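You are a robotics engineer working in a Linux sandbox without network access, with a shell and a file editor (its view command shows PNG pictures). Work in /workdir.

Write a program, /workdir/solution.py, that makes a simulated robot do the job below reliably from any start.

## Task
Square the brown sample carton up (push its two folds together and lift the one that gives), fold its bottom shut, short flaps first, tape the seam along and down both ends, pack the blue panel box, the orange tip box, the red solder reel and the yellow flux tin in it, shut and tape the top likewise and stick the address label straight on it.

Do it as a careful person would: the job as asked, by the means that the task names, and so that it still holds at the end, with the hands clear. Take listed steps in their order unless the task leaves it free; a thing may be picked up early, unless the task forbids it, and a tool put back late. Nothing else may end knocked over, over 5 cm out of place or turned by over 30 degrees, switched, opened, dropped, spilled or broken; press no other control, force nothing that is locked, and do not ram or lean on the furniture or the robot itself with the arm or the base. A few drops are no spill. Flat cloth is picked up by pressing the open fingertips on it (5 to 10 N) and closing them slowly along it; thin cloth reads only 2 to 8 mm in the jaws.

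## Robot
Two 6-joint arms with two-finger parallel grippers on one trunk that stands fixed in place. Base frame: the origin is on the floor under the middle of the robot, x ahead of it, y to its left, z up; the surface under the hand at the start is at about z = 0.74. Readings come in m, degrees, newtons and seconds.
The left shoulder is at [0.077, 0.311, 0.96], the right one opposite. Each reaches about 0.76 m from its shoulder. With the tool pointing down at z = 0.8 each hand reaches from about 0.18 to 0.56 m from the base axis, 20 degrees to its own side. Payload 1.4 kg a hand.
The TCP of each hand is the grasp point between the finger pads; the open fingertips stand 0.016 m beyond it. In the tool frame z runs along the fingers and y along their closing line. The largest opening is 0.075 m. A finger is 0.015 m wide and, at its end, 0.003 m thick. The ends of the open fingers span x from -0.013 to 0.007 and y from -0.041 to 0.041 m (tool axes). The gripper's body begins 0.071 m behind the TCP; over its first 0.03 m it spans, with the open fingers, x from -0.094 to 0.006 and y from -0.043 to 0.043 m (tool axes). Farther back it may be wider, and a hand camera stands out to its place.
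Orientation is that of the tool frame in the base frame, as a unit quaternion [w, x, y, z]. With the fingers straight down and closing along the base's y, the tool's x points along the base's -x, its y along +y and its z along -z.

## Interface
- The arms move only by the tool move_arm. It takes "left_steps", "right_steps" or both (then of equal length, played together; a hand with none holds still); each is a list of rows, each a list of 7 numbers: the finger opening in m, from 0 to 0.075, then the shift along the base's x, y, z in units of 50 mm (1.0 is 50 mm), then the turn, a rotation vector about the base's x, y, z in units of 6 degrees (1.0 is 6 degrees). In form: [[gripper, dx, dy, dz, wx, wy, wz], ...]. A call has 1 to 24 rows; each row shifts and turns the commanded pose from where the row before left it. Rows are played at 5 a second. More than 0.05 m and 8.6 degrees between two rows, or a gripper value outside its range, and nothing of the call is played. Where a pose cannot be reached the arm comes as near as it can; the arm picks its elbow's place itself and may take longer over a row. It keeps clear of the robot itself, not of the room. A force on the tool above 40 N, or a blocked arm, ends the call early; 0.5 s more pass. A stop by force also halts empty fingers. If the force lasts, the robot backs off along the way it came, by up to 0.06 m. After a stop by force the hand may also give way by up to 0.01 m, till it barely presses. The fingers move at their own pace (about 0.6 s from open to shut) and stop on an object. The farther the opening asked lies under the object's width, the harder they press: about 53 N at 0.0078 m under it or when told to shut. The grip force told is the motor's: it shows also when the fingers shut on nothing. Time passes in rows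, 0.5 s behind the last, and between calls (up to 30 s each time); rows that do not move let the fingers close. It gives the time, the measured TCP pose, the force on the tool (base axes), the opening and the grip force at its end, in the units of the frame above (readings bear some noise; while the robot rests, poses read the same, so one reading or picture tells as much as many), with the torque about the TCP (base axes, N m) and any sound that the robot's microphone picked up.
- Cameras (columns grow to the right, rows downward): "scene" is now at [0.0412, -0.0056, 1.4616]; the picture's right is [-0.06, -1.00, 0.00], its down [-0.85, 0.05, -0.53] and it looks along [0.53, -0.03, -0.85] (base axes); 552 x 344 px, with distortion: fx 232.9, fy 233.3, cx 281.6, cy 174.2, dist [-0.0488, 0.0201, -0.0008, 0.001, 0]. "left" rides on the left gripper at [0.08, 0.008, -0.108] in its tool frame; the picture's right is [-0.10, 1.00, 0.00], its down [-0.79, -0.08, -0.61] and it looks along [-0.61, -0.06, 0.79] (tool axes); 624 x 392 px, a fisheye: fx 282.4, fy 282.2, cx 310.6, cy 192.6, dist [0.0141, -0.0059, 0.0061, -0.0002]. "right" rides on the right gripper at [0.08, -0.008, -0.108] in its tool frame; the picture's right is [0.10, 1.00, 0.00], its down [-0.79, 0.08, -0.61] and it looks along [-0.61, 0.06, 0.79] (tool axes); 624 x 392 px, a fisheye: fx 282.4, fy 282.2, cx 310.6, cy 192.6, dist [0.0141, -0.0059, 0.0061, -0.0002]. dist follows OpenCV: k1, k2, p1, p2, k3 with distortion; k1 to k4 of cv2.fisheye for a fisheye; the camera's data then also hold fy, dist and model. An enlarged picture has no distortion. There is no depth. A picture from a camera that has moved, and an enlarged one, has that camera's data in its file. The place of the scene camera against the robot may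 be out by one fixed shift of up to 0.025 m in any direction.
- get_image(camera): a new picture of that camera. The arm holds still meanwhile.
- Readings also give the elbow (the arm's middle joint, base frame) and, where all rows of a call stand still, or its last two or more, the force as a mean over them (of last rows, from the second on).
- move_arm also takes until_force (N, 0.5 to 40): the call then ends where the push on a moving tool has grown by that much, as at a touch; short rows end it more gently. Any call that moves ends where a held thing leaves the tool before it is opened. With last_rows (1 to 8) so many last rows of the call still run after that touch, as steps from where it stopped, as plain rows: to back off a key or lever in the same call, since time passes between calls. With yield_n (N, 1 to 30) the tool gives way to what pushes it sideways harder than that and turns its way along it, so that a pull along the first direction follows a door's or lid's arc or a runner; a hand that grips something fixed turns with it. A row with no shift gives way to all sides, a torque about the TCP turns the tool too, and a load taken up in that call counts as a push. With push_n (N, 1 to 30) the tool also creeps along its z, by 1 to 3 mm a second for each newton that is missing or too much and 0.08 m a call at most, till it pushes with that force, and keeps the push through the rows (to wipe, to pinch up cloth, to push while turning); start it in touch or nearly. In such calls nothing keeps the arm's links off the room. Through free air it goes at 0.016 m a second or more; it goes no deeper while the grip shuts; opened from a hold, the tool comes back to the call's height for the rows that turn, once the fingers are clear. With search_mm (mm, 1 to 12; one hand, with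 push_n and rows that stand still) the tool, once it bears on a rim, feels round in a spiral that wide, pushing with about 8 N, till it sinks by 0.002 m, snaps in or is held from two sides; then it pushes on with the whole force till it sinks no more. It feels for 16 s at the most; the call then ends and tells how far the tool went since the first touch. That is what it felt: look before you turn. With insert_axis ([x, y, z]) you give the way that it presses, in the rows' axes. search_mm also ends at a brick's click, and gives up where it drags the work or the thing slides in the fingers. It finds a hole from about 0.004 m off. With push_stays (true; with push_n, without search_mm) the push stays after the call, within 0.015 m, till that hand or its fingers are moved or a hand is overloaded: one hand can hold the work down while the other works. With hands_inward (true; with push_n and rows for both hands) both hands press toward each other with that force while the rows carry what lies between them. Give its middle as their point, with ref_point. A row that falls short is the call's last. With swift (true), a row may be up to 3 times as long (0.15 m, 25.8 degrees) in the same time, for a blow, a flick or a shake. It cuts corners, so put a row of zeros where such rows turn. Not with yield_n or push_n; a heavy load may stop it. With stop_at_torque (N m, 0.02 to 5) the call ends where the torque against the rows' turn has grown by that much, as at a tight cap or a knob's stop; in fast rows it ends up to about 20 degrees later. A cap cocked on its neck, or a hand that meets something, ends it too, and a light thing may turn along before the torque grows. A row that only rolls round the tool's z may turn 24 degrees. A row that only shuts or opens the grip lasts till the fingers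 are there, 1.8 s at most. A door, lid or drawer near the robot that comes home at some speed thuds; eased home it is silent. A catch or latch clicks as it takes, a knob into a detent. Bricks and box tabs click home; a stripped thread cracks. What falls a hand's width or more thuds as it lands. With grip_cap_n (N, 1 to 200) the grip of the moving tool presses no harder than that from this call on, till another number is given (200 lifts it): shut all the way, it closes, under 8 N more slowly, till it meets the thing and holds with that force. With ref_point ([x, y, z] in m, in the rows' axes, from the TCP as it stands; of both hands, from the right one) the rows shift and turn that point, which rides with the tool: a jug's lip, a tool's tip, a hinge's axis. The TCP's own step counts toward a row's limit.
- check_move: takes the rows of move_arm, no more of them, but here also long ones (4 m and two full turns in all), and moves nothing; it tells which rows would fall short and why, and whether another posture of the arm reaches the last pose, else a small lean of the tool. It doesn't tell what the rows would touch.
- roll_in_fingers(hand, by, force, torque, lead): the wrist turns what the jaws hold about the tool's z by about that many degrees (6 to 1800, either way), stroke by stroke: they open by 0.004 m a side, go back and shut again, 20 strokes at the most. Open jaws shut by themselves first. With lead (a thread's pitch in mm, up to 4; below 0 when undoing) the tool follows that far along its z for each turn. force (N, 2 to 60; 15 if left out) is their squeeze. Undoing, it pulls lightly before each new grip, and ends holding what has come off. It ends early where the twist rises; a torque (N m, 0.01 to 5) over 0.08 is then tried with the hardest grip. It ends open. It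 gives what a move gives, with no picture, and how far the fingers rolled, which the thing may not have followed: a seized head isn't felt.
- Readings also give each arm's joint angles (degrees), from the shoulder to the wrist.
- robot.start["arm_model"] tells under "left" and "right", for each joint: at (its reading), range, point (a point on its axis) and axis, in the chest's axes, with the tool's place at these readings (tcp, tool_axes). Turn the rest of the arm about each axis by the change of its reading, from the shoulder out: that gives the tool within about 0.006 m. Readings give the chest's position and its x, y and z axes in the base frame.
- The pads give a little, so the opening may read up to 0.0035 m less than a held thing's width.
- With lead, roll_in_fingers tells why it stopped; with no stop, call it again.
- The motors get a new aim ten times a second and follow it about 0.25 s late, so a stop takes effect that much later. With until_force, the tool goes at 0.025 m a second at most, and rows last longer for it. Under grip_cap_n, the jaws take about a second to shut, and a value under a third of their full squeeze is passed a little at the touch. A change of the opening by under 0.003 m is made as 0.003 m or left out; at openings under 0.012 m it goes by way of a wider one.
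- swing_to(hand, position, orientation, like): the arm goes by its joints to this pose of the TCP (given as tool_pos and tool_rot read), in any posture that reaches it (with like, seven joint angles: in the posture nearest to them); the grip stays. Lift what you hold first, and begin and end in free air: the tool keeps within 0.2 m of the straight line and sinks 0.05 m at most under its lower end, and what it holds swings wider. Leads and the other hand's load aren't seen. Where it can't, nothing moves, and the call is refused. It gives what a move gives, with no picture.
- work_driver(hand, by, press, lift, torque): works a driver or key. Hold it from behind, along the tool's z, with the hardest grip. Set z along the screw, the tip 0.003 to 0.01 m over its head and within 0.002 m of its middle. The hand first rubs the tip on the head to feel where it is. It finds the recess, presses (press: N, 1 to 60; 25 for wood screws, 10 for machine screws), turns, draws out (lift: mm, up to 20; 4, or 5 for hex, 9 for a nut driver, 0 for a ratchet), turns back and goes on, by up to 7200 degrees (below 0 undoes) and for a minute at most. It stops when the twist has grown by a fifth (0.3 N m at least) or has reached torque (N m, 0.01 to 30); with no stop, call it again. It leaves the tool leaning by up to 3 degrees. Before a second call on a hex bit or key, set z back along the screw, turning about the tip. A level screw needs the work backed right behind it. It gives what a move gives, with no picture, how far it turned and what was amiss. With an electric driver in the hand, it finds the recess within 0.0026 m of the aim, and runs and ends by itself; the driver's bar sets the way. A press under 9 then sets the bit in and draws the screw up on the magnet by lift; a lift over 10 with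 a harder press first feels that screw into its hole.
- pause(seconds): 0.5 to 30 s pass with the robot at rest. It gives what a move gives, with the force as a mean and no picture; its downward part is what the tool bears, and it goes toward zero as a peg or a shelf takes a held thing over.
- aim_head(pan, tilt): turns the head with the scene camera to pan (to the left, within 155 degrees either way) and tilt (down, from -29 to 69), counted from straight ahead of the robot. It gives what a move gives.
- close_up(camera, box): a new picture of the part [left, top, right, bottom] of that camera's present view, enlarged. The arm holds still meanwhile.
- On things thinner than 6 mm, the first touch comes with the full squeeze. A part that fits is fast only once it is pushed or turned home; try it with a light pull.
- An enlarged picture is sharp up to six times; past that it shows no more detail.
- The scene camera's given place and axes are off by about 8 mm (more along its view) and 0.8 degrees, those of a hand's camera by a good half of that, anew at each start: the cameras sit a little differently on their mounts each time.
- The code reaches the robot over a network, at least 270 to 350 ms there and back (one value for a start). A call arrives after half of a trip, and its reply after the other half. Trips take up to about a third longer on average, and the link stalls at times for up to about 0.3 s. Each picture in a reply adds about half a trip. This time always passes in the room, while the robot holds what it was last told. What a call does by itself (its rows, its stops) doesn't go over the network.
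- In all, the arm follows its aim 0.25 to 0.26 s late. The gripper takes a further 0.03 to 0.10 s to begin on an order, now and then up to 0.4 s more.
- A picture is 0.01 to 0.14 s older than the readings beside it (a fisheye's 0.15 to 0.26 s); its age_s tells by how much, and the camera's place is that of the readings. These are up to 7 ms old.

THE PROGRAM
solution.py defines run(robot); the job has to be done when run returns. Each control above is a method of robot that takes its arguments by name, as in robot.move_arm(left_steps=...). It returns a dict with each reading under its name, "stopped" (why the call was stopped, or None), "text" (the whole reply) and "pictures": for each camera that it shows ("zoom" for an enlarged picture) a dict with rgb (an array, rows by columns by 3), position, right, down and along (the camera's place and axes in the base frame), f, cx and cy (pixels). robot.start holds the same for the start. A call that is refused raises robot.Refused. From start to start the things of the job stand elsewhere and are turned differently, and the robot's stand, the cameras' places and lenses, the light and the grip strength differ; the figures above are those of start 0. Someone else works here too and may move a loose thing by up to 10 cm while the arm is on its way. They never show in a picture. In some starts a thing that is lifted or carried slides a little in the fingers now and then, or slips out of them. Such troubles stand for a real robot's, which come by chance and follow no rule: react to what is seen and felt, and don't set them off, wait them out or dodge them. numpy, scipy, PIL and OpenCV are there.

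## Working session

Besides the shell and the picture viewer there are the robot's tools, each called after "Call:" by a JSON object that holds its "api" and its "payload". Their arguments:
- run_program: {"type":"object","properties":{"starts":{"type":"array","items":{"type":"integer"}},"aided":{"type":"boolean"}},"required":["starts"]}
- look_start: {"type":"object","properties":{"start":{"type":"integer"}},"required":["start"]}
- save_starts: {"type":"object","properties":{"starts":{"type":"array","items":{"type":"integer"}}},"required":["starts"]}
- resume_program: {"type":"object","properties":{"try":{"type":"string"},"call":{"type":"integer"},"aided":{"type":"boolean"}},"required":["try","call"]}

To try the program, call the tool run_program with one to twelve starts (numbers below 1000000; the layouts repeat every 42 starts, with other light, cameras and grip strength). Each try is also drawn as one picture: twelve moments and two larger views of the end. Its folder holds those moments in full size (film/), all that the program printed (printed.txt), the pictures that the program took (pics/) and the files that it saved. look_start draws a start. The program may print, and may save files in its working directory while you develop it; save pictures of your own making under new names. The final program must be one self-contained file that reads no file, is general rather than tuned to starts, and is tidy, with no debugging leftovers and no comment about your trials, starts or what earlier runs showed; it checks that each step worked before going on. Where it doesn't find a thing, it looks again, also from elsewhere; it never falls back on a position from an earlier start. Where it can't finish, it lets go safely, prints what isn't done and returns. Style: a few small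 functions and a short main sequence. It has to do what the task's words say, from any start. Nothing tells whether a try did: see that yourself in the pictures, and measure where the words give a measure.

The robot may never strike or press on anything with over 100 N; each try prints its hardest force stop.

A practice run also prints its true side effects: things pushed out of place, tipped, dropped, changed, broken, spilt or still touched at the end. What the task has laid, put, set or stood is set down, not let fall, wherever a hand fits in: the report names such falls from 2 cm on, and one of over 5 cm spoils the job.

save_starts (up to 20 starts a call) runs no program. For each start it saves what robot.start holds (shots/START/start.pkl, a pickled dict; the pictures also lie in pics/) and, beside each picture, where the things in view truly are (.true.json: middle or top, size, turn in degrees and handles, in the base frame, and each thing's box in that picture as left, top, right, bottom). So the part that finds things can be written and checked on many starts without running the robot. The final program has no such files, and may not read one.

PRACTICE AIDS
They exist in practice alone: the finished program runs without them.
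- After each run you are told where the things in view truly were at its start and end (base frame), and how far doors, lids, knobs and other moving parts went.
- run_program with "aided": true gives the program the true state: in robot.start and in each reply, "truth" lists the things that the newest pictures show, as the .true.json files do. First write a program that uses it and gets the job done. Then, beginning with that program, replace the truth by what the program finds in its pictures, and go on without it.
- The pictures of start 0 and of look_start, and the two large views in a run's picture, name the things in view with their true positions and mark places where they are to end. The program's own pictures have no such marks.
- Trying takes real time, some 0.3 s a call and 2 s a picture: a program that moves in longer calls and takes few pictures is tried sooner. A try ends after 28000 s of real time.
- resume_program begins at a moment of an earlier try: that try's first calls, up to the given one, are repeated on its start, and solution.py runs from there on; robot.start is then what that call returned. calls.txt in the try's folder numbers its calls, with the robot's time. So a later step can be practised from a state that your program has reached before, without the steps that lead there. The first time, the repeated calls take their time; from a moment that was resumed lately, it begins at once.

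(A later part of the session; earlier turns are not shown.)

```bash
cd /workdir; cat src/k_pack.py src/l_label.py
```

```text
# ---------------------------------------------------------------- packing

GRASP = TIP - vec(.003, 0, .012)                        # where the middle of a held item is
# How far past the carton's middle each item goes, and the tool's tilt there. The tall box keeps clear of the flaps' arcs.
SLOTS = {'blue panel box': (.014, 6), 'red solder reel': (.068, 24), 'yellow flux tin': (.068, 24),
         'orange tip box': (.04, 15)}


def packing_list(bench):
    """Each item with its hand and its row in the carton: 1 is the far one, -1 the near one."""
    from_left = sorted(SLOTS, key=lambda name: -bench.spots[name].y)
    return [(name, hand, row) for hand, names in zip(SIDE, (from_left[:2], from_left[2:]))
            for name, row in zip(sorted(names, key=list(SLOTS).index), (1, -1))]


def grasping(hand, name, spot, obstacles):
    """The easiest stages from above the item to around it, and their score."""
    def way(hand, turn, more, lean):
        x = heading(spot.yaw + turn) if kind.period else spin(2, turn) @ -out
        aim = Aim(spot.at(z=.02 + lean / 4000), leaning(x, SLOTS[name][1] + more, out, lean), min(.075, kind.size[1] + .03), GRASP)
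        return [aim.moved(.06 * (Z - aim.axes[:, 2])), aim.moved(.022 * (Z - aim.axes[:, 2])), aim]

    kind, out = ITEMS[name], outward(hand, spot.at())
    return either(way, obstacles, (0, 180) if kind.period else (0, 25, -25, 50, -50, 80, -80),
                  (0, 10, -10, 20, -20), (0, 8, 400 * kind.size[2]), hands=[hand])


def bring_within_reach(bench, hand, name):
    """Drags the item till the hand can take it."""
    def ease(spot):
        return np.clip(grasping(hand, name, spot, bench.obstacles(name))[1], -.3, .8)

    def worth(shift):
        end = spot._replace(x=spot.x + shift[0], y=spot.y + shift[1])
        room = bench.room(spot.at(z=.01) + np.outer((.4, .7, 1), shift), name) - kind.size[0] / 2
        return ease(end) - shift @ outward(hand, spot.at()) - 2 * norm(shift) - 9 * (room < .005 or not bench.holds(end))

    kind = ITEMS[name]
    for _ in range(3):
        spot = bench.spots[name]
        if ease(spot) > .4:
            return
        shift = max((length * heading(way) for length in (.04, .07, .11) for way in range(0, 360, 30)), key=worth)
        drag(bench, name, vec(0, 0, kind.size[2]) - .005 * unit(shift) @ spot.axes, shift, 6)


def carried(aim, start, end):
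    """The aim, moved along with a thing that goes from one spot to another."""
    turn = end.axes @ start.axes.T
    return aim._replace(point=end.at() + turn @ (aim.point - start.at()), axes=turn @ aim.axes)


def holds_item(bench, hand):
    return bench.arms.width(hand) > .015


def pick(bench, hand, name):
    """Lifts the item. Returns where it lay, and the hand's aims on the way down to it."""
    arms = bench.arms
    for _ in range(5):
        bench.park()
        bench.find(name)
        bring_within_reach(bench, hand, name)
        spot = bench.spots[name]
        above, near, at = (stage[hand] for stage in grasping(hand, name, spot, bench.obstacles(name))[0])
        bench.go({hand: above})
        arms.follow({hand: near}, within=.003)
        seen = bench.match(name, bench.from_hand(hand), [spot])
        if seen and seen.apart(spot) < .045:
            across = unit(at.axes[:, 1] * vec(1, 1, 0))
            between = Spot(*(spot.at() + across * (across @ (seen.at() - spot.at())))[:2], seen.yaw)
            arms.follow(*({hand: carried(aim, spot, between)} for aim in (near, at)), within=.003, limit=6, tries=2)
            arms.grip(hand, 0, grip_cap_n=25)
            arms.wait(1)
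            if holds_item(bench, hand):
                arms.load[hand] = np.r_[GRASP, ITEMS[name].size[0] / 2][None]
                arms.glide({hand: at.moved(.08 * Z).opened(0)})
                del bench.spots[name]
                return spot, [above, near, at]
        arms.let_go(hand, .075)
    raise Trouble('the %s cannot be gripped' % name)


def set_down(bench, hand, aims):
    """Lowers the held item through the aims till it rests, and comes back the same way. False if it was lost."""
    arms = bench.arms
    *way, last = ({hand: aim.opened(0)} for aim in aims)
    bench.go(way[0])
    held = holds_item(bench, hand) and arms.follow(*way, tries=2, limit=7)
    if held:
        arms.glide({hand: last[hand].pressing(-3 * Z)}, step=.005)
    held = held and holds_item(bench, hand)
    width = min(.075, arms.width(hand) + .012)
    arms.let_go(hand, width, .03)
    arms.grip(hand, width, grip_cap_n=200)
    del arms.load[hand]
    arms.glide(*({hand: stage[hand].opened(width)} for stage in way[1::-1]))
    return held


def clear_behind(bench):
    """Moves aside the items that the carton would hide or shield at its work spot."""
    def ease(spot):
        sight = beads(spot.at(), bench.whole.origin, ITEMS[name].size[1] / 2, 40)
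        seen = .5 + min(box.gap(sight).min() for box in carton) / .1
        return min(seen, grasping(hand, name, spot, bench.obstacles(name, CARTON) + carton)[1], .8)

    def worth(goal):
        reach = comfort(hand, [carried(aim, start, goal) for aim in aims], bench.obstacles()).min()
        return min(ease(goal), reach) + 3 * min(bench.room(goal.at(z=.01)[None]), .1) - .5 * norm(goal.at() - start.at())

    for name, hand, _ in packing_list(bench):
        carton = Standing(UPRIGHT, 'short').boxes(work_spot(bench, -90)._replace(bend=-45))
        if abs(bench.spots[name].y) < .2 and ease(bench.spots[name]) < .4:
            start, aims = pick(bench, hand, name)
            goals = [Spot(x, y, start.yaw + angle_of(*outward(hand, vec(x, y, 0))[:2]) - angle_of(*outward(hand, start.at())[:2]))
                     for x in np.arange(.3, .7, .04) for y in SIDE[hand] * np.arange(.14, .52, .04)]
            goal = max(filter(bench.holds, goals), key=worth)
            set_down(bench, hand, [carried(aim, start, goal) for aim in aims])
            bench.spots[name] = goal
            bench.park()
            bench.find(name)


def placing(bench, hand, name, row, spot):
    """The stages from above the carton to its floor."""
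    def way(hand, more_tilt, more_lean):
        def aim(height, early, across):
            axes = leaning(side.axes[:, 0], tilt + early * more_tilt, away, 9 * row * across + early * more_lean)
            return Aim(side.at(-past, 0, height) + .028 * row * across * away, axes, 0., GRASP)
        return [aim(.225, 1, 0), aim(.13, .6, 0), aim(.08, .15, .7), aim(.045, 0, 1), aim(.026, 0, 1)]

    side, (past, tilt) = facing(spot, hand), SLOTS[name]
    away = -SIDE[hand] * side.axes[:, 1]
    return way(hand, *easiest(hand, way, bench.obstacles(CARTON), (0, 12, 24), (10, 18, 26))[0])


def lies_in_carton(bench, hand, name):
    """Whether the camera of the hand above the carton sees the item's colour in it."""
    view = bench.from_hand(hand)
    return view.share([bench.spots[CARTON].block(LENGTH, WIDTH, .04).corners()], ITEMS[name].colour.split()[0]) > .01


def pack(bench):
    splay(bench)
    for name, hand, row in packing_list(bench):
        for _ in range(3):
            spot, _ = pick(bench, hand, name)
            above, *aims = placing(bench, hand, name, row, bench.spots[CARTON])
            bench.go({hand: above})
            done = set_down(bench, hand, placing(bench, hand, name, row, bench.find(CARTON)))
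            if lies_in_carton(bench, hand, name) or done:
                break
            bench.spots[name] = spot
        else:
            raise Trouble('the %s is not in the carton' % name)
    bench.park()
    bench.find(CARTON)


# ---------------------------------------------------------------- the address label

LABEL_BALLS = beads((.025, 0, 0), (.07, 0, 0), .03, 3)
RAILS = np.vstack([beads((-.01, y, -.085), (-.07, y, -.085), .02, 3) for y in (-.056, .056)])   # of the open fingers
LABEL_END, LABEL_BEND = -.083, .035             # its free end on the feeder, and how far from there it bends


def label_hold(side, swing):
    """Fingers on both faces of the label's free end, swung to one side; the label runs along x from their tips."""
    axes = spin(2, swing) @ frame(X, side * Y)
    return Hold(-axes @ TIP, axes)


def pinching(hold, label, slope, x, z, grip=0.):
    """The lower fingertip at this place over the label's middle line, with the free end bent up by the slope."""
    return {'left': hold.aim(label.at(x, 0, z), label.axes @ spin(1, slope), -grip / 2 * Z, grip)}


def scooping(bench, feeder):
    """The left hand's stages that scoop the label's free end up and peel it off, their score, and the hold."""
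    def way(hand, slope, side, swing):
        deep = .075 * cos(slope) - .003 - .007 * abs(sin(swing))
        start = -.014 + deep * cos(slope) / sin(slope)
        bend = LABEL_BEND - .018 * cos(slope)
        return [pinching(label_hold(side, swing), feeder.shifted(0, LABEL_END, 90), slope, x, Feeder.size[2] + z, grip)[hand]
                for x, z, grip in ((start - .01, .05, .075), (-.016, .006, .075), (start, -deep, .075),
                                   (start + .018, -.5 * deep, .055), (bend - .006, .002, .03), (bend - .003, .012, .012),
                                   (bend, .018 * sin(slope), 0), (bend, .04, 0), (bend + .02, .12, 0))]

    obstacles = bench.obstacles(FEEDER) + [TRUNK[0]._replace(middle=TRUNK[0].middle + .1 * Y)]     # not round the trunk's end
    style, score = easiest('left', way, obstacles, (55, 62, 69), (-1, 1), (0, -14, 14, -28, 28), load=RAILS)
    return [{'left': aim} for aim in way('left', *style)], score, label_hold(*style[1:])


def veered(feeder, angle):
    """Where the feeder gets to as a push on the front of one side turns it by this angle."""
    return feeder.shifted(.1 * sin(angle), .1 * (1 - cos(angle)), angle)


def push_feeder(bench, goal):
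    """Pushes on the front of one side, which turns the feeder as it goes, and takes that place toward the goal."""
    def plan(spot):
        def way(hand, lean, turn):
            inward = sense * spot.axes[:, 0]
            aim = touching(spot.at(*place), leaning(spin(2, turn) @ inward, 0, inward, lean), inward)
            shift = goal.at(*place) - aim.point
            return [aim.moved(.06 * Z - .02 * inward), aim.moved(-.014 * inward), aim.pressing(4 * inward),
                    aim.moved(shift / max(1, norm(shift) / .075))]
        return either(way, bench.obstacles(FEEDER), (20, 10, 0), (0, 20, -20, 45, -45), hands=['left'])[0]

    arms, start = bench.arms, bench.spots[FEEDER]
    sense = np.sign((goal.at() - start.at()) @ start.axes[:, 0])
    place = vec(-.06 * sense, -.035, .04)
    near, touch, end = (stage['left'] for stage in bench.approach(FEEDER, plan))
    arms.follow({'left': near}, within=.003)
    arms.shove('left', touch, end.point - touch.point)
    arms.withdraw('left')
    bench.spots[FEEDER] = start.toward(goal, norm(end.point - touch.point) / norm(goal.at(*place) - touch.point))
    bench.park()
    bench.find(FEEDER)


def peel_label(bench):
    """Feels for the feeder's top with the upper finger, then pinches the label's free end and peels it off."""
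    arms = bench.arms
    near, down, *rest = (stage['left'] for stage in bench.approach(FEEDER, lambda spot: scooping(bench, spot)[0]))
    arms.follow({'left': near}, {'left': down}, within=.002)
    error = arms.feel('left', down.moved(-.003 * Z).pressing(-4 * Z))
    arms.follow({'left': down.moved(error)}, within=.002, tries=4)
    for aim in rest:
        arms.glide({'left': aim.moved(error)}, step=.005)


def label_place(spot):
    return spot.shifted(0, -.037)


def label_edge(bench, spot, height):
    """The middle of the far edge of the label that reaches out from this spot, in the last enlarged view; or None."""
    view = bench.detail
    x, y, _ = ((np.vstack([spot.at(), *view.blobs('white', TABLE + height)]) - spot.at()) @ spot.axes).T
    near = (abs(x - .045) < .06) & (abs(y) < .052)
    if near.sum() > 500:
        far = np.percentile(x[near], 99)
        edge = spot.shifted(far, np.mean(np.percentile(y[near & (x > far - .012)], (2, 98))))
        return edge.shifted(turn=view.edge_turn('white', edge.at(z=height), .027 * spot.axes[:, 1], spot.axes[:, 0]) or 0)


def label_in_hand(bench, hold):
    """Shows the label over its place to the scene camera. Returns the hold as it is seen to be, or None."""
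    def plan(spot):
        return [pinching(hold, Spot(.38, spot.y + .24, -20), 45, 0, .24), pinching(hold, label_place(spot), 20, -.025, height)]

    height = bench.kinds[CARTON].rim + .09
    stage, = bench.approach(CARTON, plan)
    bench.go(stage)
    bench.arms.follow(stage, within=.002)
    shown = label_place(bench.spots[CARTON]).shifted(-.025)
    bench.close(shown.at(.03, 0, height), .1)
    if edge := label_edge(bench, shown, height - .022):         # it droops
        turn = spin(2, .6 * (shown.yaw - edge.yaw))             # part of the skew that is seen is only a tilt
        aside = (edge.at() - shown.at() - .065 * turn.T @ shown.axes[:, 0]) @ shown.axes[:, 1]
        return Hold(turn @ (hold.tcp - aside * Y), turn @ hold.axes)


def veer_needed(bench):
    """How far the feeder has to be turned for the hand to get at the label; it may stand too near the trunk."""
    return max((0, 20, -20, 30, -30, 40, -40, 50, -50, 60, -60),
               key=lambda angle: min(scooping(bench, veered(bench.spots[FEEDER], angle))[1], .45) - abs(angle) / 200)


def take_label(bench):
    """Takes the label off its feeder, and returns the hold on it."""
    for _ in range(4):
        if angle := veer_needed(bench):
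            push_feeder(bench, veered(bench.spots[FEEDER], np.clip(angle, -30, 30)))
    for _ in range(4):
        hold = scooping(bench, bench.spots[FEEDER])[2]
        with suppress(Trouble):
            peel_label(bench)
        bench.arms.load['left'] = hold.load(LABEL_BALLS)
        if hold := label_in_hand(bench, hold):
            bench.kinds[FEEDER] = Feeder(loaded=False)
            return hold
        del bench.arms.load['left']
        bench.find(FEEDER)
    raise Trouble('the label does not come off its feeder')


def laying(bench, hold):
    """The stages that lay the held label on a long flap. Its far end touches first, and flatly, so as not to slew."""
    return [pinching(hold, label_place(bench.spots[CARTON]), slope, x, bench.kinds[CARTON].rim + z)
            for slope, x, z in ((20, -.012, .075), (20, -.012, .055), (20, -.012, .04), (22, -.013, .028), (45, -.016, .02))]


def pressing_label(bench, x):
    """The right fingertips come down on the label at this place along it."""
    label = label_place(bench.spots[CARTON])
    aim = Aim(label.at(x, 0, bench.kinds[CARTON].rim + .004), leaning(label.axes[:, 0], 30), .036, TIP + .006 * X)
    return [{'right': aim.moved(.014 * Z)}, {'right': aim.pressing(-6 * Z)}]


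def label_skew(bench):
    """How far the label on the carton is turned against the seam."""
    spot = bench.find(CARTON)
    if edge := label_edge(bench, label_place(spot).shifted(-.03), bench.kinds[CARTON].rim + .001):
        return edge.yaw - spot.yaw
    raise Trouble('the label is not on the carton')


def stick_label(bench):
    """The right hand holds the label down while the left one lets go of it, and then presses it on all along."""
    arms = bench.arms
    home = bench.find(FEEDER)
    bench.furniture.append(veered(home, veer_needed(bench)).block(*Feeder.size))    # the carton is to keep off there
    bring(bench, -45, within=.035)
    bench.furniture.pop()
    bench.park()
    hold = take_label(bench)
    arms.follow(*laying(bench, hold), within=.003, step=.006)
    del arms.load['left']
    ahead, stages = bench.spots[CARTON].axes[:, 0], pressing_label(bench, .036)
    bench.go({'right': stages[0]['right'].moved(.03 * Z + .02 * ahead)})
    arms.follow(*stages)
    arms.grip('left', .016)
    arms.glide({'left': arms.aim['left'].moved(.02 * Z - .05 * ahead)}, step=.005)
    arms.withdraw('left', back=.08)
    for x in (.015, -.005, -.025, -.04):
        arms.glide({'right': arms.aim['right'].pressing(NONE).moved(.014 * Z)})
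        arms.follow(*pressing_label(bench, x), tries=2)
    arms.withdraw('right', back=.06)
    bench.park()
    for _ in range(4):
        if abs((home.at() - bench.spots[FEEDER].at()) @ bench.spots[FEEDER].axes[:, 0]) > .015:
            push_feeder(bench, home)
    if abs(label_skew(bench)) > 6:
        raise Trouble('the label is stuck on askew')
```

```bash
cd /workdir; cat dev/dbg.py dev/x3.py dev/s2 dev/res; ls -d tries/140* 2>/dev/null || ls | head -30
```

```text
# ---- development hooks
import pickle, time, traceback
np.set_printoptions(precision=4, suppress=True, linewidth=220)
class D: n=0; warn=0; truth={}; fresh={}; pics=[]; hist={}; t=0; keep=0; tag=''
def log(*a):
    s=' '.join(str(np.round(x,4)) if isinstance(x,(np.ndarray,float)) else '(%.3f,%.3f,%.0f,%.0f)'%x if isinstance(x,Spot) else str(x) for x in a)
    open('log.txt','a').write(s+'\n')
def mm(v): return np.round(np.asarray(v)*1000).astype(int)
_call=Arms.call
def call(s,name,**k):
    r=_call(s,name,**k); D.n+=1; D.t=r.get('t',D.t)
    T={t['name'].replace('brown sample carton','C'):t for t in r.get('truth',[])}
    if r.get('pictures'):
        D.fresh=T; D.truth.update(T)
        if D.keep:
            for pic in r['pictures'].values(): D.pics.append(dict(n=D.n,tag=D.tag,pic=pic,truth=T,reading={k:v for k,v in s.reading.items() if k not in('pictures','text','truth','arm_model')}))
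    extra=[l for l in r['text'].split('\n') if not l.startswith(('left_','right_','chest','head','t: ','left joints','right joints','truth','stops so far','hardest press'))]
    if extra and name not in('close_up','get_image') and extra!=['heard: rip']: D.warn+=1; D.warn<40 and log('  !',D.n,name,str(extra).replace('; the commanded pose is now the measured one','').replace(' (the readings are from after the stop)','').replace(', approached as far as the arm can','')[:200])
    return r
Arms.call=call
def st(a,tag=''):
    o=[f'#{D.n} t={D.t}',tag]
    for h in SIDE:
        if h in a.aim: o+=[h[0].upper(),mm(a.point(h,a.aim[h].at)),'e',mm(a.point(h,a.aim[h].at)-a.aim[h].point),'F',np.round(a.reading[h+'_ft_force']).astype(int),'w',a.width(h)]
    log(*o)
def ct():
    c=D.fresh.get('C'); o=[]
    if c: o+=['C',c['centre'],c['yaw'],c['tilt']]
    o+=[''.join(w[0] for w in k.split()[1:])+'=%d'%t['now'] for k,t in sorted(D.fresh.items()) if 'now' in t]
    log('    true',*o)
def dump(): pickle.dump(D.pics,open('pics.pkl','wb'))
def true_spot(name,T=None):
    T=T or D.truth; t=T.get({CARTON:'C',GUN:'red tape gun'}.get(name,name))
    if not t: return None
    s=Spot(*t['centre'][:2],t['yaw'])
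    return s.shifted(.075) if name==CARTON else s
def errors(b):
    o=[]
    for n,s in b.spots.items():
        t=true_spot(n); p=b.kinds[n].period
        o.append(n.split()[-1]+(' ?' if not t else ' %d,%d,%d'%(*mm(s.at()-t.at())[:2],wrap(s.yaw-t.yaw,p) if p else 0)))
    return ' | '.join(o)
def mark(b,name):
    a=b.arms; robot=a.robot; a.robot=None; a.reading={k:v for k,v in a.reading.items() if k not in('pictures','truth','arm_model')}
    w=b.whole; keep=w.colour,w.picture; w.hue=None; w.colour=np.zeros(w.colour.shape,np.uint8); w.picture={k:v for k,v in w.picture.items() if k!='rgb'}
    det=b.__dict__.pop('detail',None)
    import io,zlib
    class P(pickle.Pickler):
        def persistent_id(s,o): return o.__name__ if isinstance(o,type) and globals().get(o.__name__) is o else None
    f=io.BytesIO(); P(f).dump((D.n,b)); D.hist[name]=(D.n,zlib.compress(f.getvalue())); a.robot=robot; w.colour,w.picture=keep; b.detail=det
    pickle.dump(D.hist,open('state.pkl','wb')); log('== %s  call %d  t=%.0f'%(name,D.n,D.t))
def unmark(blob,robot=None):
    import io,zlib
    class U(pickle.Unpickler):
        def persistent_load(s,n): return globals()[n]
    D.n,b=U(io.BytesIO(zlib.decompress(blob))).load(); b.arms.robot=robot; return b
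def carton_truth(b):
    T=D.fresh; k=b.kinds[CARTON]; c=T.get('C')
    if not c: return None
    if isinstance(k,Flat): return true_spot(CARTON,T)
    if isinstance(k,Tube): return Spot(*c['centre'][:2],c['yaw'])
    t=T.get('C inside')
    if k is LYING or k==LYING: return Spot(*c['centre'][:2],wrap(c['yaw']+90,180)-90).shifted(0,-.0375)
    if 'C left wall' in T and 'C right wall' in T:
        l,r=vec(*T['C left wall']['centre']),vec(*T['C right wall']['centre']); return Spot(*((l+r)/2)[:2],angle_of(*(r-l)[:2]))
    if t: return Spot(*t['top'][:2],t['yaw'])
_find=Bench.find
def find(b,name):
    s=_find(b,name); t=carton_truth(b) if name==CARTON else true_spot(name,D.fresh); p=b.kinds[name].period
    o=['#%d t=%.0f'%(D.n,D.t),'find',name.split()[-1],'(%.3f,%.3f,%.0f,%.0f)'%s,'m%.2f'%b.misfit(name,s)]
    if t: o+=['err %d,%d,%d'%(*mm(s.at()-t.at())[:2],wrap(s.yaw-t.yaw,p) if p else 0)]
    if name==CARTON and D.fresh: o+=['tilt',D.fresh.get('C',{}).get('tilt')]+[''.join(w[0] for w in k.split()[1:])+'=%d'%t['now'] for k,t in sorted(D.fresh.items()) if 'now' in t]
    log(*o); return s
Bench.find=find
_match=Bench.match
def match(b,name,*a):
    s=_match(b,name,*a)
    if s is None: log('   no match',name)
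    return s
Bench.match=match
def V(f,v=1):
    def g(b):
        D.verbose=v
        try: f(b)
        finally: D.verbose=0
    return g
_together=together
def together(way,*a,**k):
    r=_together(way,*a,**k)
    if r[1]<.4 and 'at_folds' not in way.__qualname__: log('  low comfort',way.__qualname__.split('.')[0],'%.2f'%r[1])
    return r
_either=either
def either(way,*a,**k):
    r=_either(way,*a,**k)
    if r[1]<.4 and 'grasping' not in way.__qualname__: log('  low comfort',way.__qualname__.split('.')[0],'%.2f'%r[1])
    return r
def peek(b,tag='',point=None,half=.19):
    b.close(b.spots[CARTON].at(z=.1) if point is None else point,half); st(b.arms,tag); ct()
RESUME=None
def steps(robot,STEPS):
    import base64
    global RESUME
    t=time.time(); b=None; names=[n for n,_ in STEPS]
    try:
        if RESUME:
            def off(e):
                r=unmark(base64.b64decode(e[1])).arms.reading
                return sum(norm(vec(*r[k])-robot.start[k]) for k in('left_tool_pos','right_tool_pos'))+1e-4*abs(r['t']-robot.start.get('t',0))
            RESUME=min(RESUME,key=off)
            b=unmark(base64.b64decode(RESUME[1]),robot); b.arms.reading={**b.arms.reading,**robot.start}; STEPS=STEPS[names.index(RESUME[0])+1:] if RESUME[0] in names else STEPS
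        else: b=Bench(Arms(robot)); b.calibrate(); b.survey(); log(b.fix,'edges',mm([b.near,b.far,b.left,b.right])); mark(b,'survey')
        for name,f in STEPS:
            D.tag=name; D.b=b; f(b); mark(b,name)
    except Exception: log(traceback.format_exc()[-700:])
    log('real %.0f sim %.0f calls %d'%(time.time()-t,D.t,D.n)); dump()
def why(hand,aims,obstacles,load=None):
    c=comfort(hand,aims,obstacles,load); i=int(c.argmin()); aim=aims[i]; q=joints(hand,aim); m=np.minimum(q-LOW,HIGH-q)
    if m.min()/14<=c[i]+1e-6: return '%s[%d] %.2f J%d=%.0f'%(hand[0],i,c[i],m.argmin()+1,q[m.argmin()])
    best=min(obstacles+TRUNK,key=lambda box: comfort(hand,[aim],[box],load)[0]+1e-6*(box is not TRUNK[0])); tool=hand_balls(aim.grip)
    if load is not None: tool=np.vstack([tool,load])
    B=arm_balls(hand,q,tool); g=best.gap(B); k=int((g+np.r_[np.full(13,-.03),-np.minimum(.2*(TIP[2]-tool[:,2]),.022)]).argmin())
    return '%s[%d] %.2f %s gap %d to %s'%(hand[0],i,c[i],'link%d'%k if k<13 else 'tool%s'%mm(tool[k-13,:3]),g[k]*1000,mm(best.middle))
_glide=Arms.glide
def glide(a,*S,**k):
    if D.split and len(S)>1: return all([glide(a,s,**k) for s in S])
    r=_glide(a,*S,**k); s=S[-1]
    if D.verbose>1: D.b.close(D.b.spots[CARTON].at(z=.08),.2)
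    if D.verbose:
        o=['#%d'%D.n]
        for h in s: o+=[h[0].upper(),mm(a.point(h,s[h].at)-s[h].point),np.round(a.reading[h+'_ft_force']).astype(int),'w%d'%(a.width(h)*1000)]
        for h in s if D.joints else (): o+=['q',np.round(joints(h,s[h])).astype(int),np.round(np.delete(a.reading[h+'_joint angles'],2)).astype(int),'lead',np.round(a.lead[h],1)]
        if D.verbose>1: o+=[mm(D.fresh.get('C',{}).get('centre',[0,0])[:2]),D.fresh.get('C',{}).get('yaw'),D.fresh.get('C',{}).get('tilt')]+[''.join(w[0] for w in k.split()[1:])+'=%d'%t['now'] for k,t in sorted(D.fresh.items()) if 'now' in t and abs(t['now'])>1.5]
        if D.zs: o+=['%s=%d'%(''.join(w[0] for w in k.split()),round(t['centre'][2]*1000-740)) for k,t in sorted(D.fresh.items()) if k.startswith('C ') and 'centre' in t]
        log(*o)
    return r
Arms.glide=glide; D.verbose=0; D.joints=0; D.split=0; D.zs=0
def overlay(view,looks,name):
    im=view.picture['rgb'][...,::-1].copy()
    for c,solids in looks:
        for s in solids: cv2.polylines(im,[cv2.convexHull(view.project(s).astype(np.int32))],True,(0,255,0),1)
    cv2.imwrite(name,im)
_fit=View.fit
def fit(v,looks,*a):
    r=_fit(v,looks,*a)
    if 'roller_error' in looks.__qualname__: overlay(v,looks(r),'ov%d.png'%D.n); log('   roller',mm(r[:2]),r[2])
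    return r
View.fit=fit
def flip(b): b.spots[CARTON]=b.spots[CARTON].shifted(turn=-180)
def shot(b,half=.13): b.close(b.spots[CARTON].at(z=.12),half); cv2.imwrite('shot%d.png'%D.n,b.detail.picture['rgb'][...,::-1])
_unmark=unmark
def unmark(blob,robot=None):
    b=_unmark(blob,robot); b.__dict__.pop('misfit',0)
    b.kinds.update({k:v for k,v in ITEMS.items()})
    if not hasattr(b,'far'): b.far=b.back+.21
    if robot and not hasattr(b,'drawings'):
        b.arms.reading={**b.arms.reading,**robot.start}; b.kinds[GUN]=Gun(); b.gun_rest=b.spots.get(GUN)
        b.drawings=[1.2*p-.2*p.mean(0) for p in b.wide().blobs('card tape orange',TABLE,[Spot(b.back-.5,0,0).block(1,2,0).corners()])]
    if robot and not hasattr(b,'tables'):
        b.tables={'scene':b.table,**{h:table_colour(robot.get_image(camera=h)['pictures'][h]) for h in SIDE}}; D.n+=2
    return b
_m2=Bench.match
def m2(b,name,view,g):
    s=_m2(b,name,view,g)
    if view.fisheye:
        overlay(view,b.kinds[name].looks(s or g[0]),'ov%d.png'%D.n)
        if s: log('   hand sees',name.split()[0],mm(s.at()-g[0].at())[:2],'%.0f'%(s.yaw-g[0].yaw))
    return s
Bench.match=m2
_lic=lies_in_carton
def lies_in_carton(b,h,name):
    r=_lic(b,h,name); t=D.fresh.get(name); sp=b.spots[CARTON]
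    log('   in carton',name.split()[0],r,*([mm((vec(*t['centre'])-sp.at())@sp.axes),'yaw %.0f'%wrap(t['yaw']-sp.yaw,180),'tilt',t.get('tilt')] if t else [])); return r
_taped=taped
def taped(b):
    r=_taped(b); sp=b.spots[CARTON]; v=b.detail
    log('   taped',r,[int(100*min(norm(v.hue_at([on_top(b,sp,x,y)])-v.hue_at([on_top(b,sp,x,s) for s in(-.05,.05)])) for y in(-.011,.011))) for x in np.linspace(-.1,.1,11)]); return r
_g2=Arms.glide
def g2(a,*S,**k):
    n=len(a.sounds); r=_g2(a,*S,**k)
    if D.roll and 'right' in S[-1]:
        aim=S[-1]['right']; sp=D.b.spots[CARTON]; o=on_top(D.b,sp); A=sp.axes; x=[]
        if D.roll>1:
            D.b.close(sp.at(.1,0,D.b.kinds[CARTON].rim),.09); cv2.imwrite('r%d.png'%D.n,D.b.detail.picture['rgb'][...,::-1]); c=carton_truth(D.b); g=D.fresh.get('red tape gun')
            x=['C',mm((c.at()-sp.at())@A)[:2] if c else '','G',mm((vec(*g['centre'])-o)@A) if g else '']
        log('#%d'%D.n,'aim',mm((aim.point-o)@A),'at',mm((a.point('right',aim.at)-o)@A),'F',np.round(vec(*a.reading['right_ft_force'])@A).astype(int),a.sounds[n:].replace('heard: ',''),*x)
    return r
Arms.glide=g2; D.roll=0; D.rollv=0
_rt=roll_tape
def roll_tape(b,s):
    D.roll=D.rollv
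    try: return _rt(b,s)
    finally: D.roll=0
_print=print
def print(*a): log('  PRINT',*a); _print(*a)
_hs=gun_seen
def gun_seen(b,s,h):
    r=_hs(b,s,h); log('   handle seen',mm((r.at()-s.at())@s.axes)[:2]); return r
_stay=Bench.stayed
def stayed(b,n,s):
    r=_stay(b,n,s)
    if b.spots[n] is s: log('   PRINT kept old spot',n,'%.3f'%b.misfit(n,s))
    elif not r: log('   moved',n,mm(b.spots[n].apart(s)),'%.3f'%b.misfit(n,s))
    return r
Bench.stayed=stayed
_sc=scooping
def scooping(b,f):
    r=_sc(b,f)
    if f is not b.spots[FEEDER]: return r
    pass; a=r[0][2]['left'].axes; log('   scoop %.2f'%r[1],'slope %.0f'%np.degrees(np.arccos(abs(a[2,1]))),np.round(r[2].axes[:,(0,2)].T,1)[:,:2].ravel()); return r
_hl=label_in_hand
def label_in_hand(b,h):
    r=_hl(b,h); t=D.fresh.get('address label',{}); cv2.imwrite('label%d.png'%D.n,b.detail.picture['rgb'][...,::-1])
    log('   label skew in hand',r and (np.round(np.degrees(rotvec(h.axes@r.axes.T))[2],1),mm((h.tcp+h.axes@TIP)-(r.tcp+r.axes@TIP))[1]),t.get('centre'),t.get('yaw',0)+135,t.get('tilt')); return r
_ffg=find_fallen_gun
def find_fallen_gun(b):
    _ffg(b); t=D.fresh.get('red tape gun',{}); log('   PRINT fallen gun',b.kinds[GUN],b.spots[GUN],t.get('centre'),t.get('yaw'),t.get('tilt'))
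    cv2.imwrite('gun%d.png'%D.n,b.detail.picture['rgb'][...,::-1])
_sh=shear
def shear(b,s):
    r=_sh(b,s); log('   shear %.1f'%r); return r
NAMES='aside square stand short long tape over pack short2 long2 tape2 label home'.split()
def shots(f):
    def g(b):
        f(b); shot(b,.17)
    return g
_ls=label_skew
def label_skew(b):
    r=_ls(b); t=D.fresh.get('address label'); c=carton_truth(b)
    log('   label skew',r,*(['true',mm((vec(*t['centre'])-c.at())@b.spots[CARTON].axes),'%.1f'%wrap(t['yaw']-D.fresh['C']['yaw'],90)] if t and c else [])); return r
def run(robot):
    steps(robot,[(n,shots(f)) for n,(_,f) in zip(NAMES,STEPS)])
_rt2=roll_tape
def roll_tape(b,s):
    D.rollv=2 if b.kinds[CARTON].rim==UPRIGHT else 1
    return _rt2(b,s)
#!/bin/bash
# s2 <run prefix>: last mark, warnings, end of failed logs
cd /workdir; for d in $(ls -d runs/$1* | sort -V); do echo "--- ${d#runs/} $(grep '^==' $d/log.txt | tail -1 | awk '{print $2,$4,$5}') $(grep 'label skew [-0-9]' $d/log.txt | tail -1| sed -E 's/ +/ /g')"; grep -E '^  ! |PRINT|Trouble|Error|Refused|taped False|in carton.*False|moved' $d/log.txt | grep -v -E "heard: [a-z, ]*'\]$" | sed -E 's/ +/ /g; s/move_arm //; s/stopped in row [0-9]+ //; s/the force on the tool passed its limit at//' | cut -c1-115 | head -${2:-7}; done
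#!/bin/bash
# res "<run prefix>:<mark> ..." <runner files...>: solution.py that goes on from any of these marks
cd /workdir; P=$1; shift
python3 - $P <<'PY'
import sys,pickle,base64,glob
o=[]
for a in sys.argv[1:]:
    r,m=a.split(':'); R=sorted(glob.glob('runs/'+r+'*'))[0]
    n,blob,*t=pickle.load(open(R+'/state.pkl','rb'))[m]
    o.append((m,base64.b64encode(blob).decode())); print(R,m,'call',n)
open('dev/_state.py','w').write('RESUME=%r\n'%(o,))
PY
dev/mk dev/dbg.py dev/_state.py "$@"
__pycache__
dev
log.txt
pics
runs
shots
solution.py
src
start0
view
```

```bash
cd /workdir; ls -d runs/140*; R=$(ls -d runs/140*start12*); grep -n '^==' $R/log.txt; awk '/^== long2/,0' $R/log.txt | sed -E 's/ +/ /g' | cut -c1-130 | head -150
```

```text
runs/140_start12
runs/140_start16
runs/140_start19
runs/140_start2
runs/140_start42
runs/140_start43
runs/140_start45
runs/140_start46
runs/140_start47
runs/140_start50
runs/140_start51
runs/140_start53
9:== survey  call 32  t=45
14:== aside  call 52  t=83
35:== square  call 182  t=401
39:== stand  call 197  t=440
44:== short  call 250  t=520
51:== long  call 299  t=637
280:== tape  call 818  t=1562
287:== over  call 864  t=1667
307:== pack  call 1006  t=1938
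312:== short2  call 1050  t=2031
321:== long2  call 1121  t=2178
422:== tape2  call 1429  t=2662
450:== label  call 1600  t=2957
454:== home  call 1623  t=2997
== long2 call 1121 t=2178
#1124 t=2184 find carton (0.382,-0.019,2,66) m0.03 err 4,4,0 tilt 90 bbf=90 btf=53 bw=90 fbf=90 ftf=53 lbf=89 ltf=87 lw=90 rtf=87
#1134 t=2203 find carton (0.395,-0.027,-49,72) m0.04 err 2,1,0 tilt 90 bbf=90 btf=53 bw=90 fbf=90 ftf=53 lbf=89 ltf=87 rbf=89 rtf=
#1137 t=2207 find carton (0.397,-0.027,-47,68) m0.04 err 4,1,1 tilt 90 bbf=90 btf=53 bw=90 fbf=90 ftf=53 lbf=89 ltf=87 lw=89 rtf=8
#1143 t=2220 find carton (0.390,-0.023,-43,68) m0.04 err 1,2,0 tilt 90 bbf=90 btf=52 bw=90 fbf=90 ftf=53 lbf=89 ltf=87 lw=89 rtf=8
#1146 t=2230 find gun (0.245,-0.509,45,0) m0.01 err -2,8,0
 handle seen [-35 -11]
#1158 t=2253 find carton (0.390,-0.022,-41,66) m0.06 err 1,3,0 tilt 90 btf=52 bw=90 ftf=53 lbf=89 ltf=87 lw=89
#1160 t=2257 find carton (0.393,-0.022,-42,72) m0.07 err 4,3,0 tilt 90 btf=52 bw=90 fbf=90 ftf=53 ltf=87 rbf=89 rtf=87 rw=89
#1170 t=2271 find carton (0.390,-0.020,-42,90) m0.07 err 1,5,0 tilt 90 bbf=90 btf=83 bw=90 fbf=90 ftf=85 rbf=89 rtf=89 rw=89
#1172 aim [190 0 10] at [184 0 16] F [ 0 1 -2] C [ 3 -5] G [238 1 130]
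#1174 aim [190 0 10] at [188 -1 9] F [ 2 2 -2] C [ 2 -4] G [239 3 123]
 roller [ 27 -24] 1.0
#1177 aim [196 0 -20] at [192 1 -20] F [ 0 0 -4] C [ 2 -4] G [243 5 94]
#1179 aim [196 0 -20] at [195 0 -20] F [-1 -1 -4] C [ 2 -4] G [244 3 94]
#1181 aim [186 0 -55] at [189 0 -55] F [ 0 -1 -3] C [ 2 -4] G [240 1 60]
#1183 aim [186 0 -55] at [185 0 -56] F [ 0 0 -4] C [ 2 -4] G [236 1 60]
#1185 aim [162 0 -55] at [143 -4 -62] F [ 0 -3 -4] C [ 2 -4] G [204 -1 50]
#1187 aim [143 0 -55] at [134 1 -54] F [ 6 2 -4] C [-4 -4] G [190 0 60]
#1189 aim [134 0 -55] at [130 3 -52] F [ 8 1 -4] rip C [-4 -4] G [186 0 62]
#1191 aim [130 0 -55] at [129 3 -53] F [ 4 -2 -4] C [-4 -4] G [185 0 62]
#1193 aim [129 0 -45] at [129 0 -47] F [ 6 1 -6] C [-4 -4] G [185 -1 66]
#1195 aim [129 0 -35] at [130 -1 -38] F [ 5 0 -6] rip C [-4 -4] G [187 -1 76]
 ! 1196 move_arm ['heard: snap, rip']
#1197 aim [130 0 -25] at [130 0 -26] F [ 6 0 -5] snap, rip C [-4 -4] G [188 -1 88]
#1199 aim [130 0 -15] at [130 0 -14] F [ 6 0 -6] rip C [-4 -4] G [188 -1 98]
#1201 aim [130 0 -8] at [130 0 -7] F [10 2 -5] C [-4 -4] G [187 0 106]
#1203 aim [130 0 -8] at [134 0 -7] F [-1 -2 -4] C [-4 -4] G [186 1 107]
#1205 aim [136 0 22] at [136 0 20] F [ 4 3 -4] C [-4 -4] G [189 2 133]
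#1207 aim [103 0 22] at [116 9 34] F [ 2 2 -2] C [-4 -4] G [166 5 146]
#1209 aim [103 0 22] at [101 6 31] F [ 1 0 -2] C [-4 -4] G [156 4 143]
#1211 aim [103 0 22] at [100 6 30] F [-1 -2 -3] C [-4 -4] G [155 4 142]
#1213 aim [103 0 22] at [101 5 29] F [ 1 0 -1] rip C [-4 -4] G [155 4 142]
#1215 aim [103 0 12] at [102 7 27] F [ 0 -1 8] C [-4 -4] G [154 5 142]
#1217 aim [103 0 27] at [102 -3 26] F [0 1 2] rip C [-4 -4] G [155 2 141]
#1219 aim [103 0 26] at [100 -1 25] F [0 1 8] C [-4 -4] G [155 2 141]
#1221 aim [87 0 25] at [96 0 27] F [ 2 -1 7] C [-4 -4] G [149 -1 143]
#1223 aim [70 0 27] at [75 1 29] F [3 2 6] rip C [-4 -4] G [129 1 143]
#1225 aim [53 0 29] at [52 0 29] F [1 0 6] rip C [-4 -4] G [109 1 143]
#1227 aim [36 0 29] at [38 1 30] F [2 0 7] rip C [-4 -4] G [ 95 0 143]
#1229 aim [20 0 30] at [20 2 31] F [4 2 6] rip C [-4 -4] G [ 78 1 143]
#1231 aim [ 3 0 31] at [ 4 2 31] F [ 2 -2 5] C [-4 -4] G [ 63 1 144]
#1233 aim [-14 0 31] at [-13 3 32] F [2 1 6] rip C [-4 -4] G [ 47 1 144]
 ! 1234 move_arm ['heard: snap']
#1244 t=2359 find gun (0.267,-0.497,46,0) m0.02 err -2,8,0
#1247 t=2366 find gun (0.267,-0.497,46,0) m0.02 err -2,8,0
 handle seen [ 0 -18]
#1265 t=2392 find gun (0.240,-0.507,46,0) m0.01 err -2,8,0
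#1268 t=2401 find carton (0.384,-0.018,-42,90) m0.03 err 0,2,0 tilt 90 fbf=90 ftf=90 ltf=90 lw=90 rtf=90 rw=90
 taped True [0, 0, 0, 0, 24, 39, 37, 37, 36, 36, 44]
#1272 t=2410 find carton (0.385,-0.018,-222,90) m0.03 err 1,2,0 tilt 90 bbf=90 btf=90 bw=90 fbf=90 ftf=90 lbf=89 ltf=90 lw=90 rtf=
#1283 t=2436 find carton (0.381,-0.044,-117,95) m0.02 err 0,6,-1 tilt 90 bbf=89 btf=90 bw=90 fbf=90 ftf=90 lbf=89 ltf=89 lw=90 rtf
#1286 t=2447 find carton (0.381,-0.045,-116,90) m0.03 err 0,4,0 tilt 90 btf=90 bw=90 ftf=90 lbf=89 ltf=89 lw=90 rbf=89 rtf=89 rw=9
#1294 t=2469 find carton (0.381,-0.040,-35,95) m0.04 err 2,3,0 tilt 90 btf=90 ftf=90 lbf=89 ltf=89 lw=89 rbf=89 rtf=89 rw=89
#1297 t=2472 find carton (0.379,-0.039,-35,90) m0.03 err 0,4,0 tilt 90 btf=90 bw=90 ftf=90 lbf=89 ltf=89 lw=89 rbf=89 rtf=89 rw=89
#1305 t=2486 find carton (0.387,-0.028,-44,90) m0.04 err 1,2,0 tilt 90 btf=89 ftf=90 lbf=89 ltf=89 lw=89 rbf=89 rtf=89 rw=89
#1308 t=2495 find gun (0.240,-0.507,46,0) m0.01 err -2,8,0
 handle seen [-35 -10]
#1319 t=2517 find carton (0.387,-0.027,-43,90) m0.06 err 0,3,0 tilt 90 btf=89 bw=90 ftf=90 rbf=89 rtf=89 rw=89
#1321 t=2521 find carton (0.389,-0.026,-44,90) m0.07 err 2,4,0 tilt 90 btf=89 bw=90 fbf=89 ftf=90 lbf=89 ltf=89 lw=89 rtf=89
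#1330 t=2534 find carton (0.389,-0.026,-43,90) m0.08 err 2,4,0 tilt 90 bbf=89 btf=89 bw=90 fbf=89 ftf=90 lbf=89 ltf=89 lw=89
#1332 aim [190 0 10] at [185 -2 9] F [ 1 2 -4] C [ 2 -4] G [238 2 120]
#1334 aim [190 0 10] at [187 0 10] F [ 1 1 -4] C [ 2 -4] G [238 3 122]
#1336 aim [190 0 10] at [188 0 10] F [ 0 -1 -4] C [ 2 -4] G [238 3 122]
 roller [ 26 -26] 1.5
#1339 aim [197 -1 -20] at [196 1 -17] F [-1 -1 -2] C [ 2 -4] G [245 6 95]
#1341 aim [197 -1 -20] at [197 1 -18] F [ 0 0 -3] C [ 2 -4] G [246 5 95]
#1343 aim [187 -1 -55] at [187 -1 -54] F [ 1 0 -3] C [ 2 -4] G [239 1 58]
#1345 aim [163 -1 -55] at [144 -7 -63] F [ 3 2 -4] C [ 2 -4] G [203 -1 47]
#1347 aim [144 -1 -55] at [140 -1 -55] F [ 4 0 -4] C [ 2 -4] G [193 0 56]
#1349 aim [140 -1 -55] at [136 1 -54] F [ 5 0 -3] rip C [ 2 -4] G [192 0 58]
#1351 aim [136 -1 -55] at [136 1 -53] F [ 7 3 -5] C [ 2 -4] G [192 0 58]
#1353 aim [136 -1 -45] at [136 -2 -47] F [ 6 0 -6] C [ 2 -4] G [191 -1 64]
#1355 aim [136 -1 -35] at [137 -1 -38] F [ 5 1 -6] rip C [ 2 -4] G [193 0 74]
 ! 1356 move_arm ['heard: snap, rip']
#1357 aim [137 -1 -25] at [137 -1 -25] F [ 6 1 -6] snap, rip C [ 2 -4] G [193 0 87]
#1359 aim [137 -1 -15] at [137 1 -14] F [ 6 0 -7] rip C [ 2 -4] G [193 0 97]
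#1361 aim [137 -1 -8] at [137 -1 -7] F [ 6 0 -8] C [ 2 -4] G [193 0 104]
#1363 aim [137 -1 -8] at [141 0 -6] F [ 2 0 -4] C [ 2 -4] G [193 2 105]
#1365 aim [143 -1 22] at [145 -1 20] F [-1 1 -6] C [ 2 -4] G [196 3 131]
#1367 aim [110 -1 22] at [119 6 33] F [ 2 1 -2] C [ 2 -4] G [170 5 144]
#1369 aim [110 -1 22] at [114 7 32] F [1 1 0] rip C [ 2 -4] G [165 6 143]
#1371 aim [110 -1 22] at [111 7 32] F [1 2 0] C [ 2 -4] G [163 6 143]
#1373 aim [110 -1 22] at [111 7 31] F [2 2 0] C [ 2 -4] G [163 6 143]
#1375 aim [110 -1 12] at [110 10 30] F [1 1 2] C [ 2 -4] G [162 7 143]
#1377 aim [110 -1 30] at [105 -5 28] F [-1 -1 3] rip C [ 2 -4] G [159 -1 141]
#1379 aim [110 -1 28] at [105 -7 27] F [1 0 7] C [ 2 -4] G [159 -1 141]
#1381 aim [93 -1 27] at [97 -3 29] F [2 1 8] C [ 2 -4] G [151 1 142]
#1383 aim [77 -1 29] at [83 -1 30] F [1 0 5] rip C [ 2 -4] G [136 1 144]
#1385 aim [60 -1 30] at [63 0 31] F [3 1 5] rip C [ 2 -4] G [118 1 143]
#1387 aim [43 -1 31] at [43 0 32] F [2 0 6] rip C [ 2 -4] G [ 99 0 143]
#1389 aim [26 -1 32] at [27 1 32] F [3 1 6] C [ 2 -4] G [ 85 1 144]
#1391 aim [10 -1 32] at [12 0 34] F [3 1 6] rip C [ 2 -4] G [ 70 0 144]
#1393 aim [-7 -1 34] at [-7 0 34] F [2 1 6] rip C [ 2 -4] G [ 53 0 144]
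 ! 1394 move_arm ['heard: snap']
#1404 t=2621 find gun (0.272,-0.490,46,0) m0.01 err -3,9,0
#1407 t=2629 find gun (0.272,-0.491,46,0) m0.02 err -3,8,0
 handle seen [ 0 -18]
#1424 t=2654 find gun (0.240,-0.511,45,0) m0.01 err -2,8,0
#1427 t=2662 find carton (0.386,-0.028,-43,91) m0.03 err 0,3,1 tilt 90 bbf=90 btf=90 bw=90 ltf=90 lw=89 rtf=90 rw=89
 taped True [44, 42, 41, 40, 39, 38, 37, 37, 36, 36, 46]
== tape2 call 1429 t=2662
#1430 t=2662 find feeder (0.273,0.255,-80,0) m0.16 err 2,2,0
#1434 t=2671 find feeder (0.273,0.255,-80,0) m0.15 err 2,2,0
#1450 t=2694 find feeder (0.283,0.196,-51,0) m0.13 err 2,2,0
 scoop 0.58 slope 69 [-0.2 1. 1. 0.2]
 scoop 0.58 slope 69 [-0.2 1. 1. 0.2]
 no match label feeder
 no match label feeder
 no match label feeder
 no match label feeder
 no match label feeder
#1461 t=2709 find feeder (0.282,0.196,-50,0) m0.13 err 1,2,0
#1476 t=2737 find carton (0.389,-0.028,-43,90) m0.03 err 2,2,0 tilt 90 btf=90 fbf=90 ftf=90 lbf=89 ltf=90 lw=89 rtf=90
 label skew in hand (np.float64(0.0), np.int64(0)) [0.355, -0.048, 0.915] 3.0 31
 low comfort push_feeder -0.56
#1513 t=2813 find feeder (0.282,0.196,-51,0) m0.09 err 1,2,0
#1532 t=2843 find feeder (0.283,0.197,-50,0) m0.07 err 3,2,0
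 low comfort push_feeder -0.54
#1535 t=2851 find feeder (0.284,0.198,-50,0) m0.09 err 4,3,0
#1554 t=2881 find feeder (0.283,0.198,-51,0) m0.06 err 3,3,0
 low comfort push_feeder -0.51
#1557 t=2889 find feeder (0.283,0.198,-50,0) m0.10 err 3,3,0
#1576 t=2919 find feeder (0.283,0.199,-50,0) m0.07 err 3,4,0
 low comfort push_feeder -0.51
#1579 t=2928 find feeder (0.283,0.198,-50,0) m0.09 err 3,3,0
#1598 t=2957 find feeder (0.283,0.198,-51,0) m0.06 err 3,3,0
#1599 t=2957 find carton (0.387,-0.028,-43,90) m0.04 err 0,3,1 tilt 90 bbf=90 btf=90 bw=90 ltf=89 lw=89 rtf=89 rw=89
 label skew 1.6977 true [ -4 -33 100] 2.0
== label call 1600 t=2957
#1602 t=2964 find gun (0.240,-0.511,45,0) m0.02 err -2,8,0
 handle seen [ 0 -17]
#1620 t=2993 find gun (0.375,-0.296,7,0) m0.04 err -2,7,0
== home call 1623 t=2997
real 3515 sim 2997 calls 1623
```

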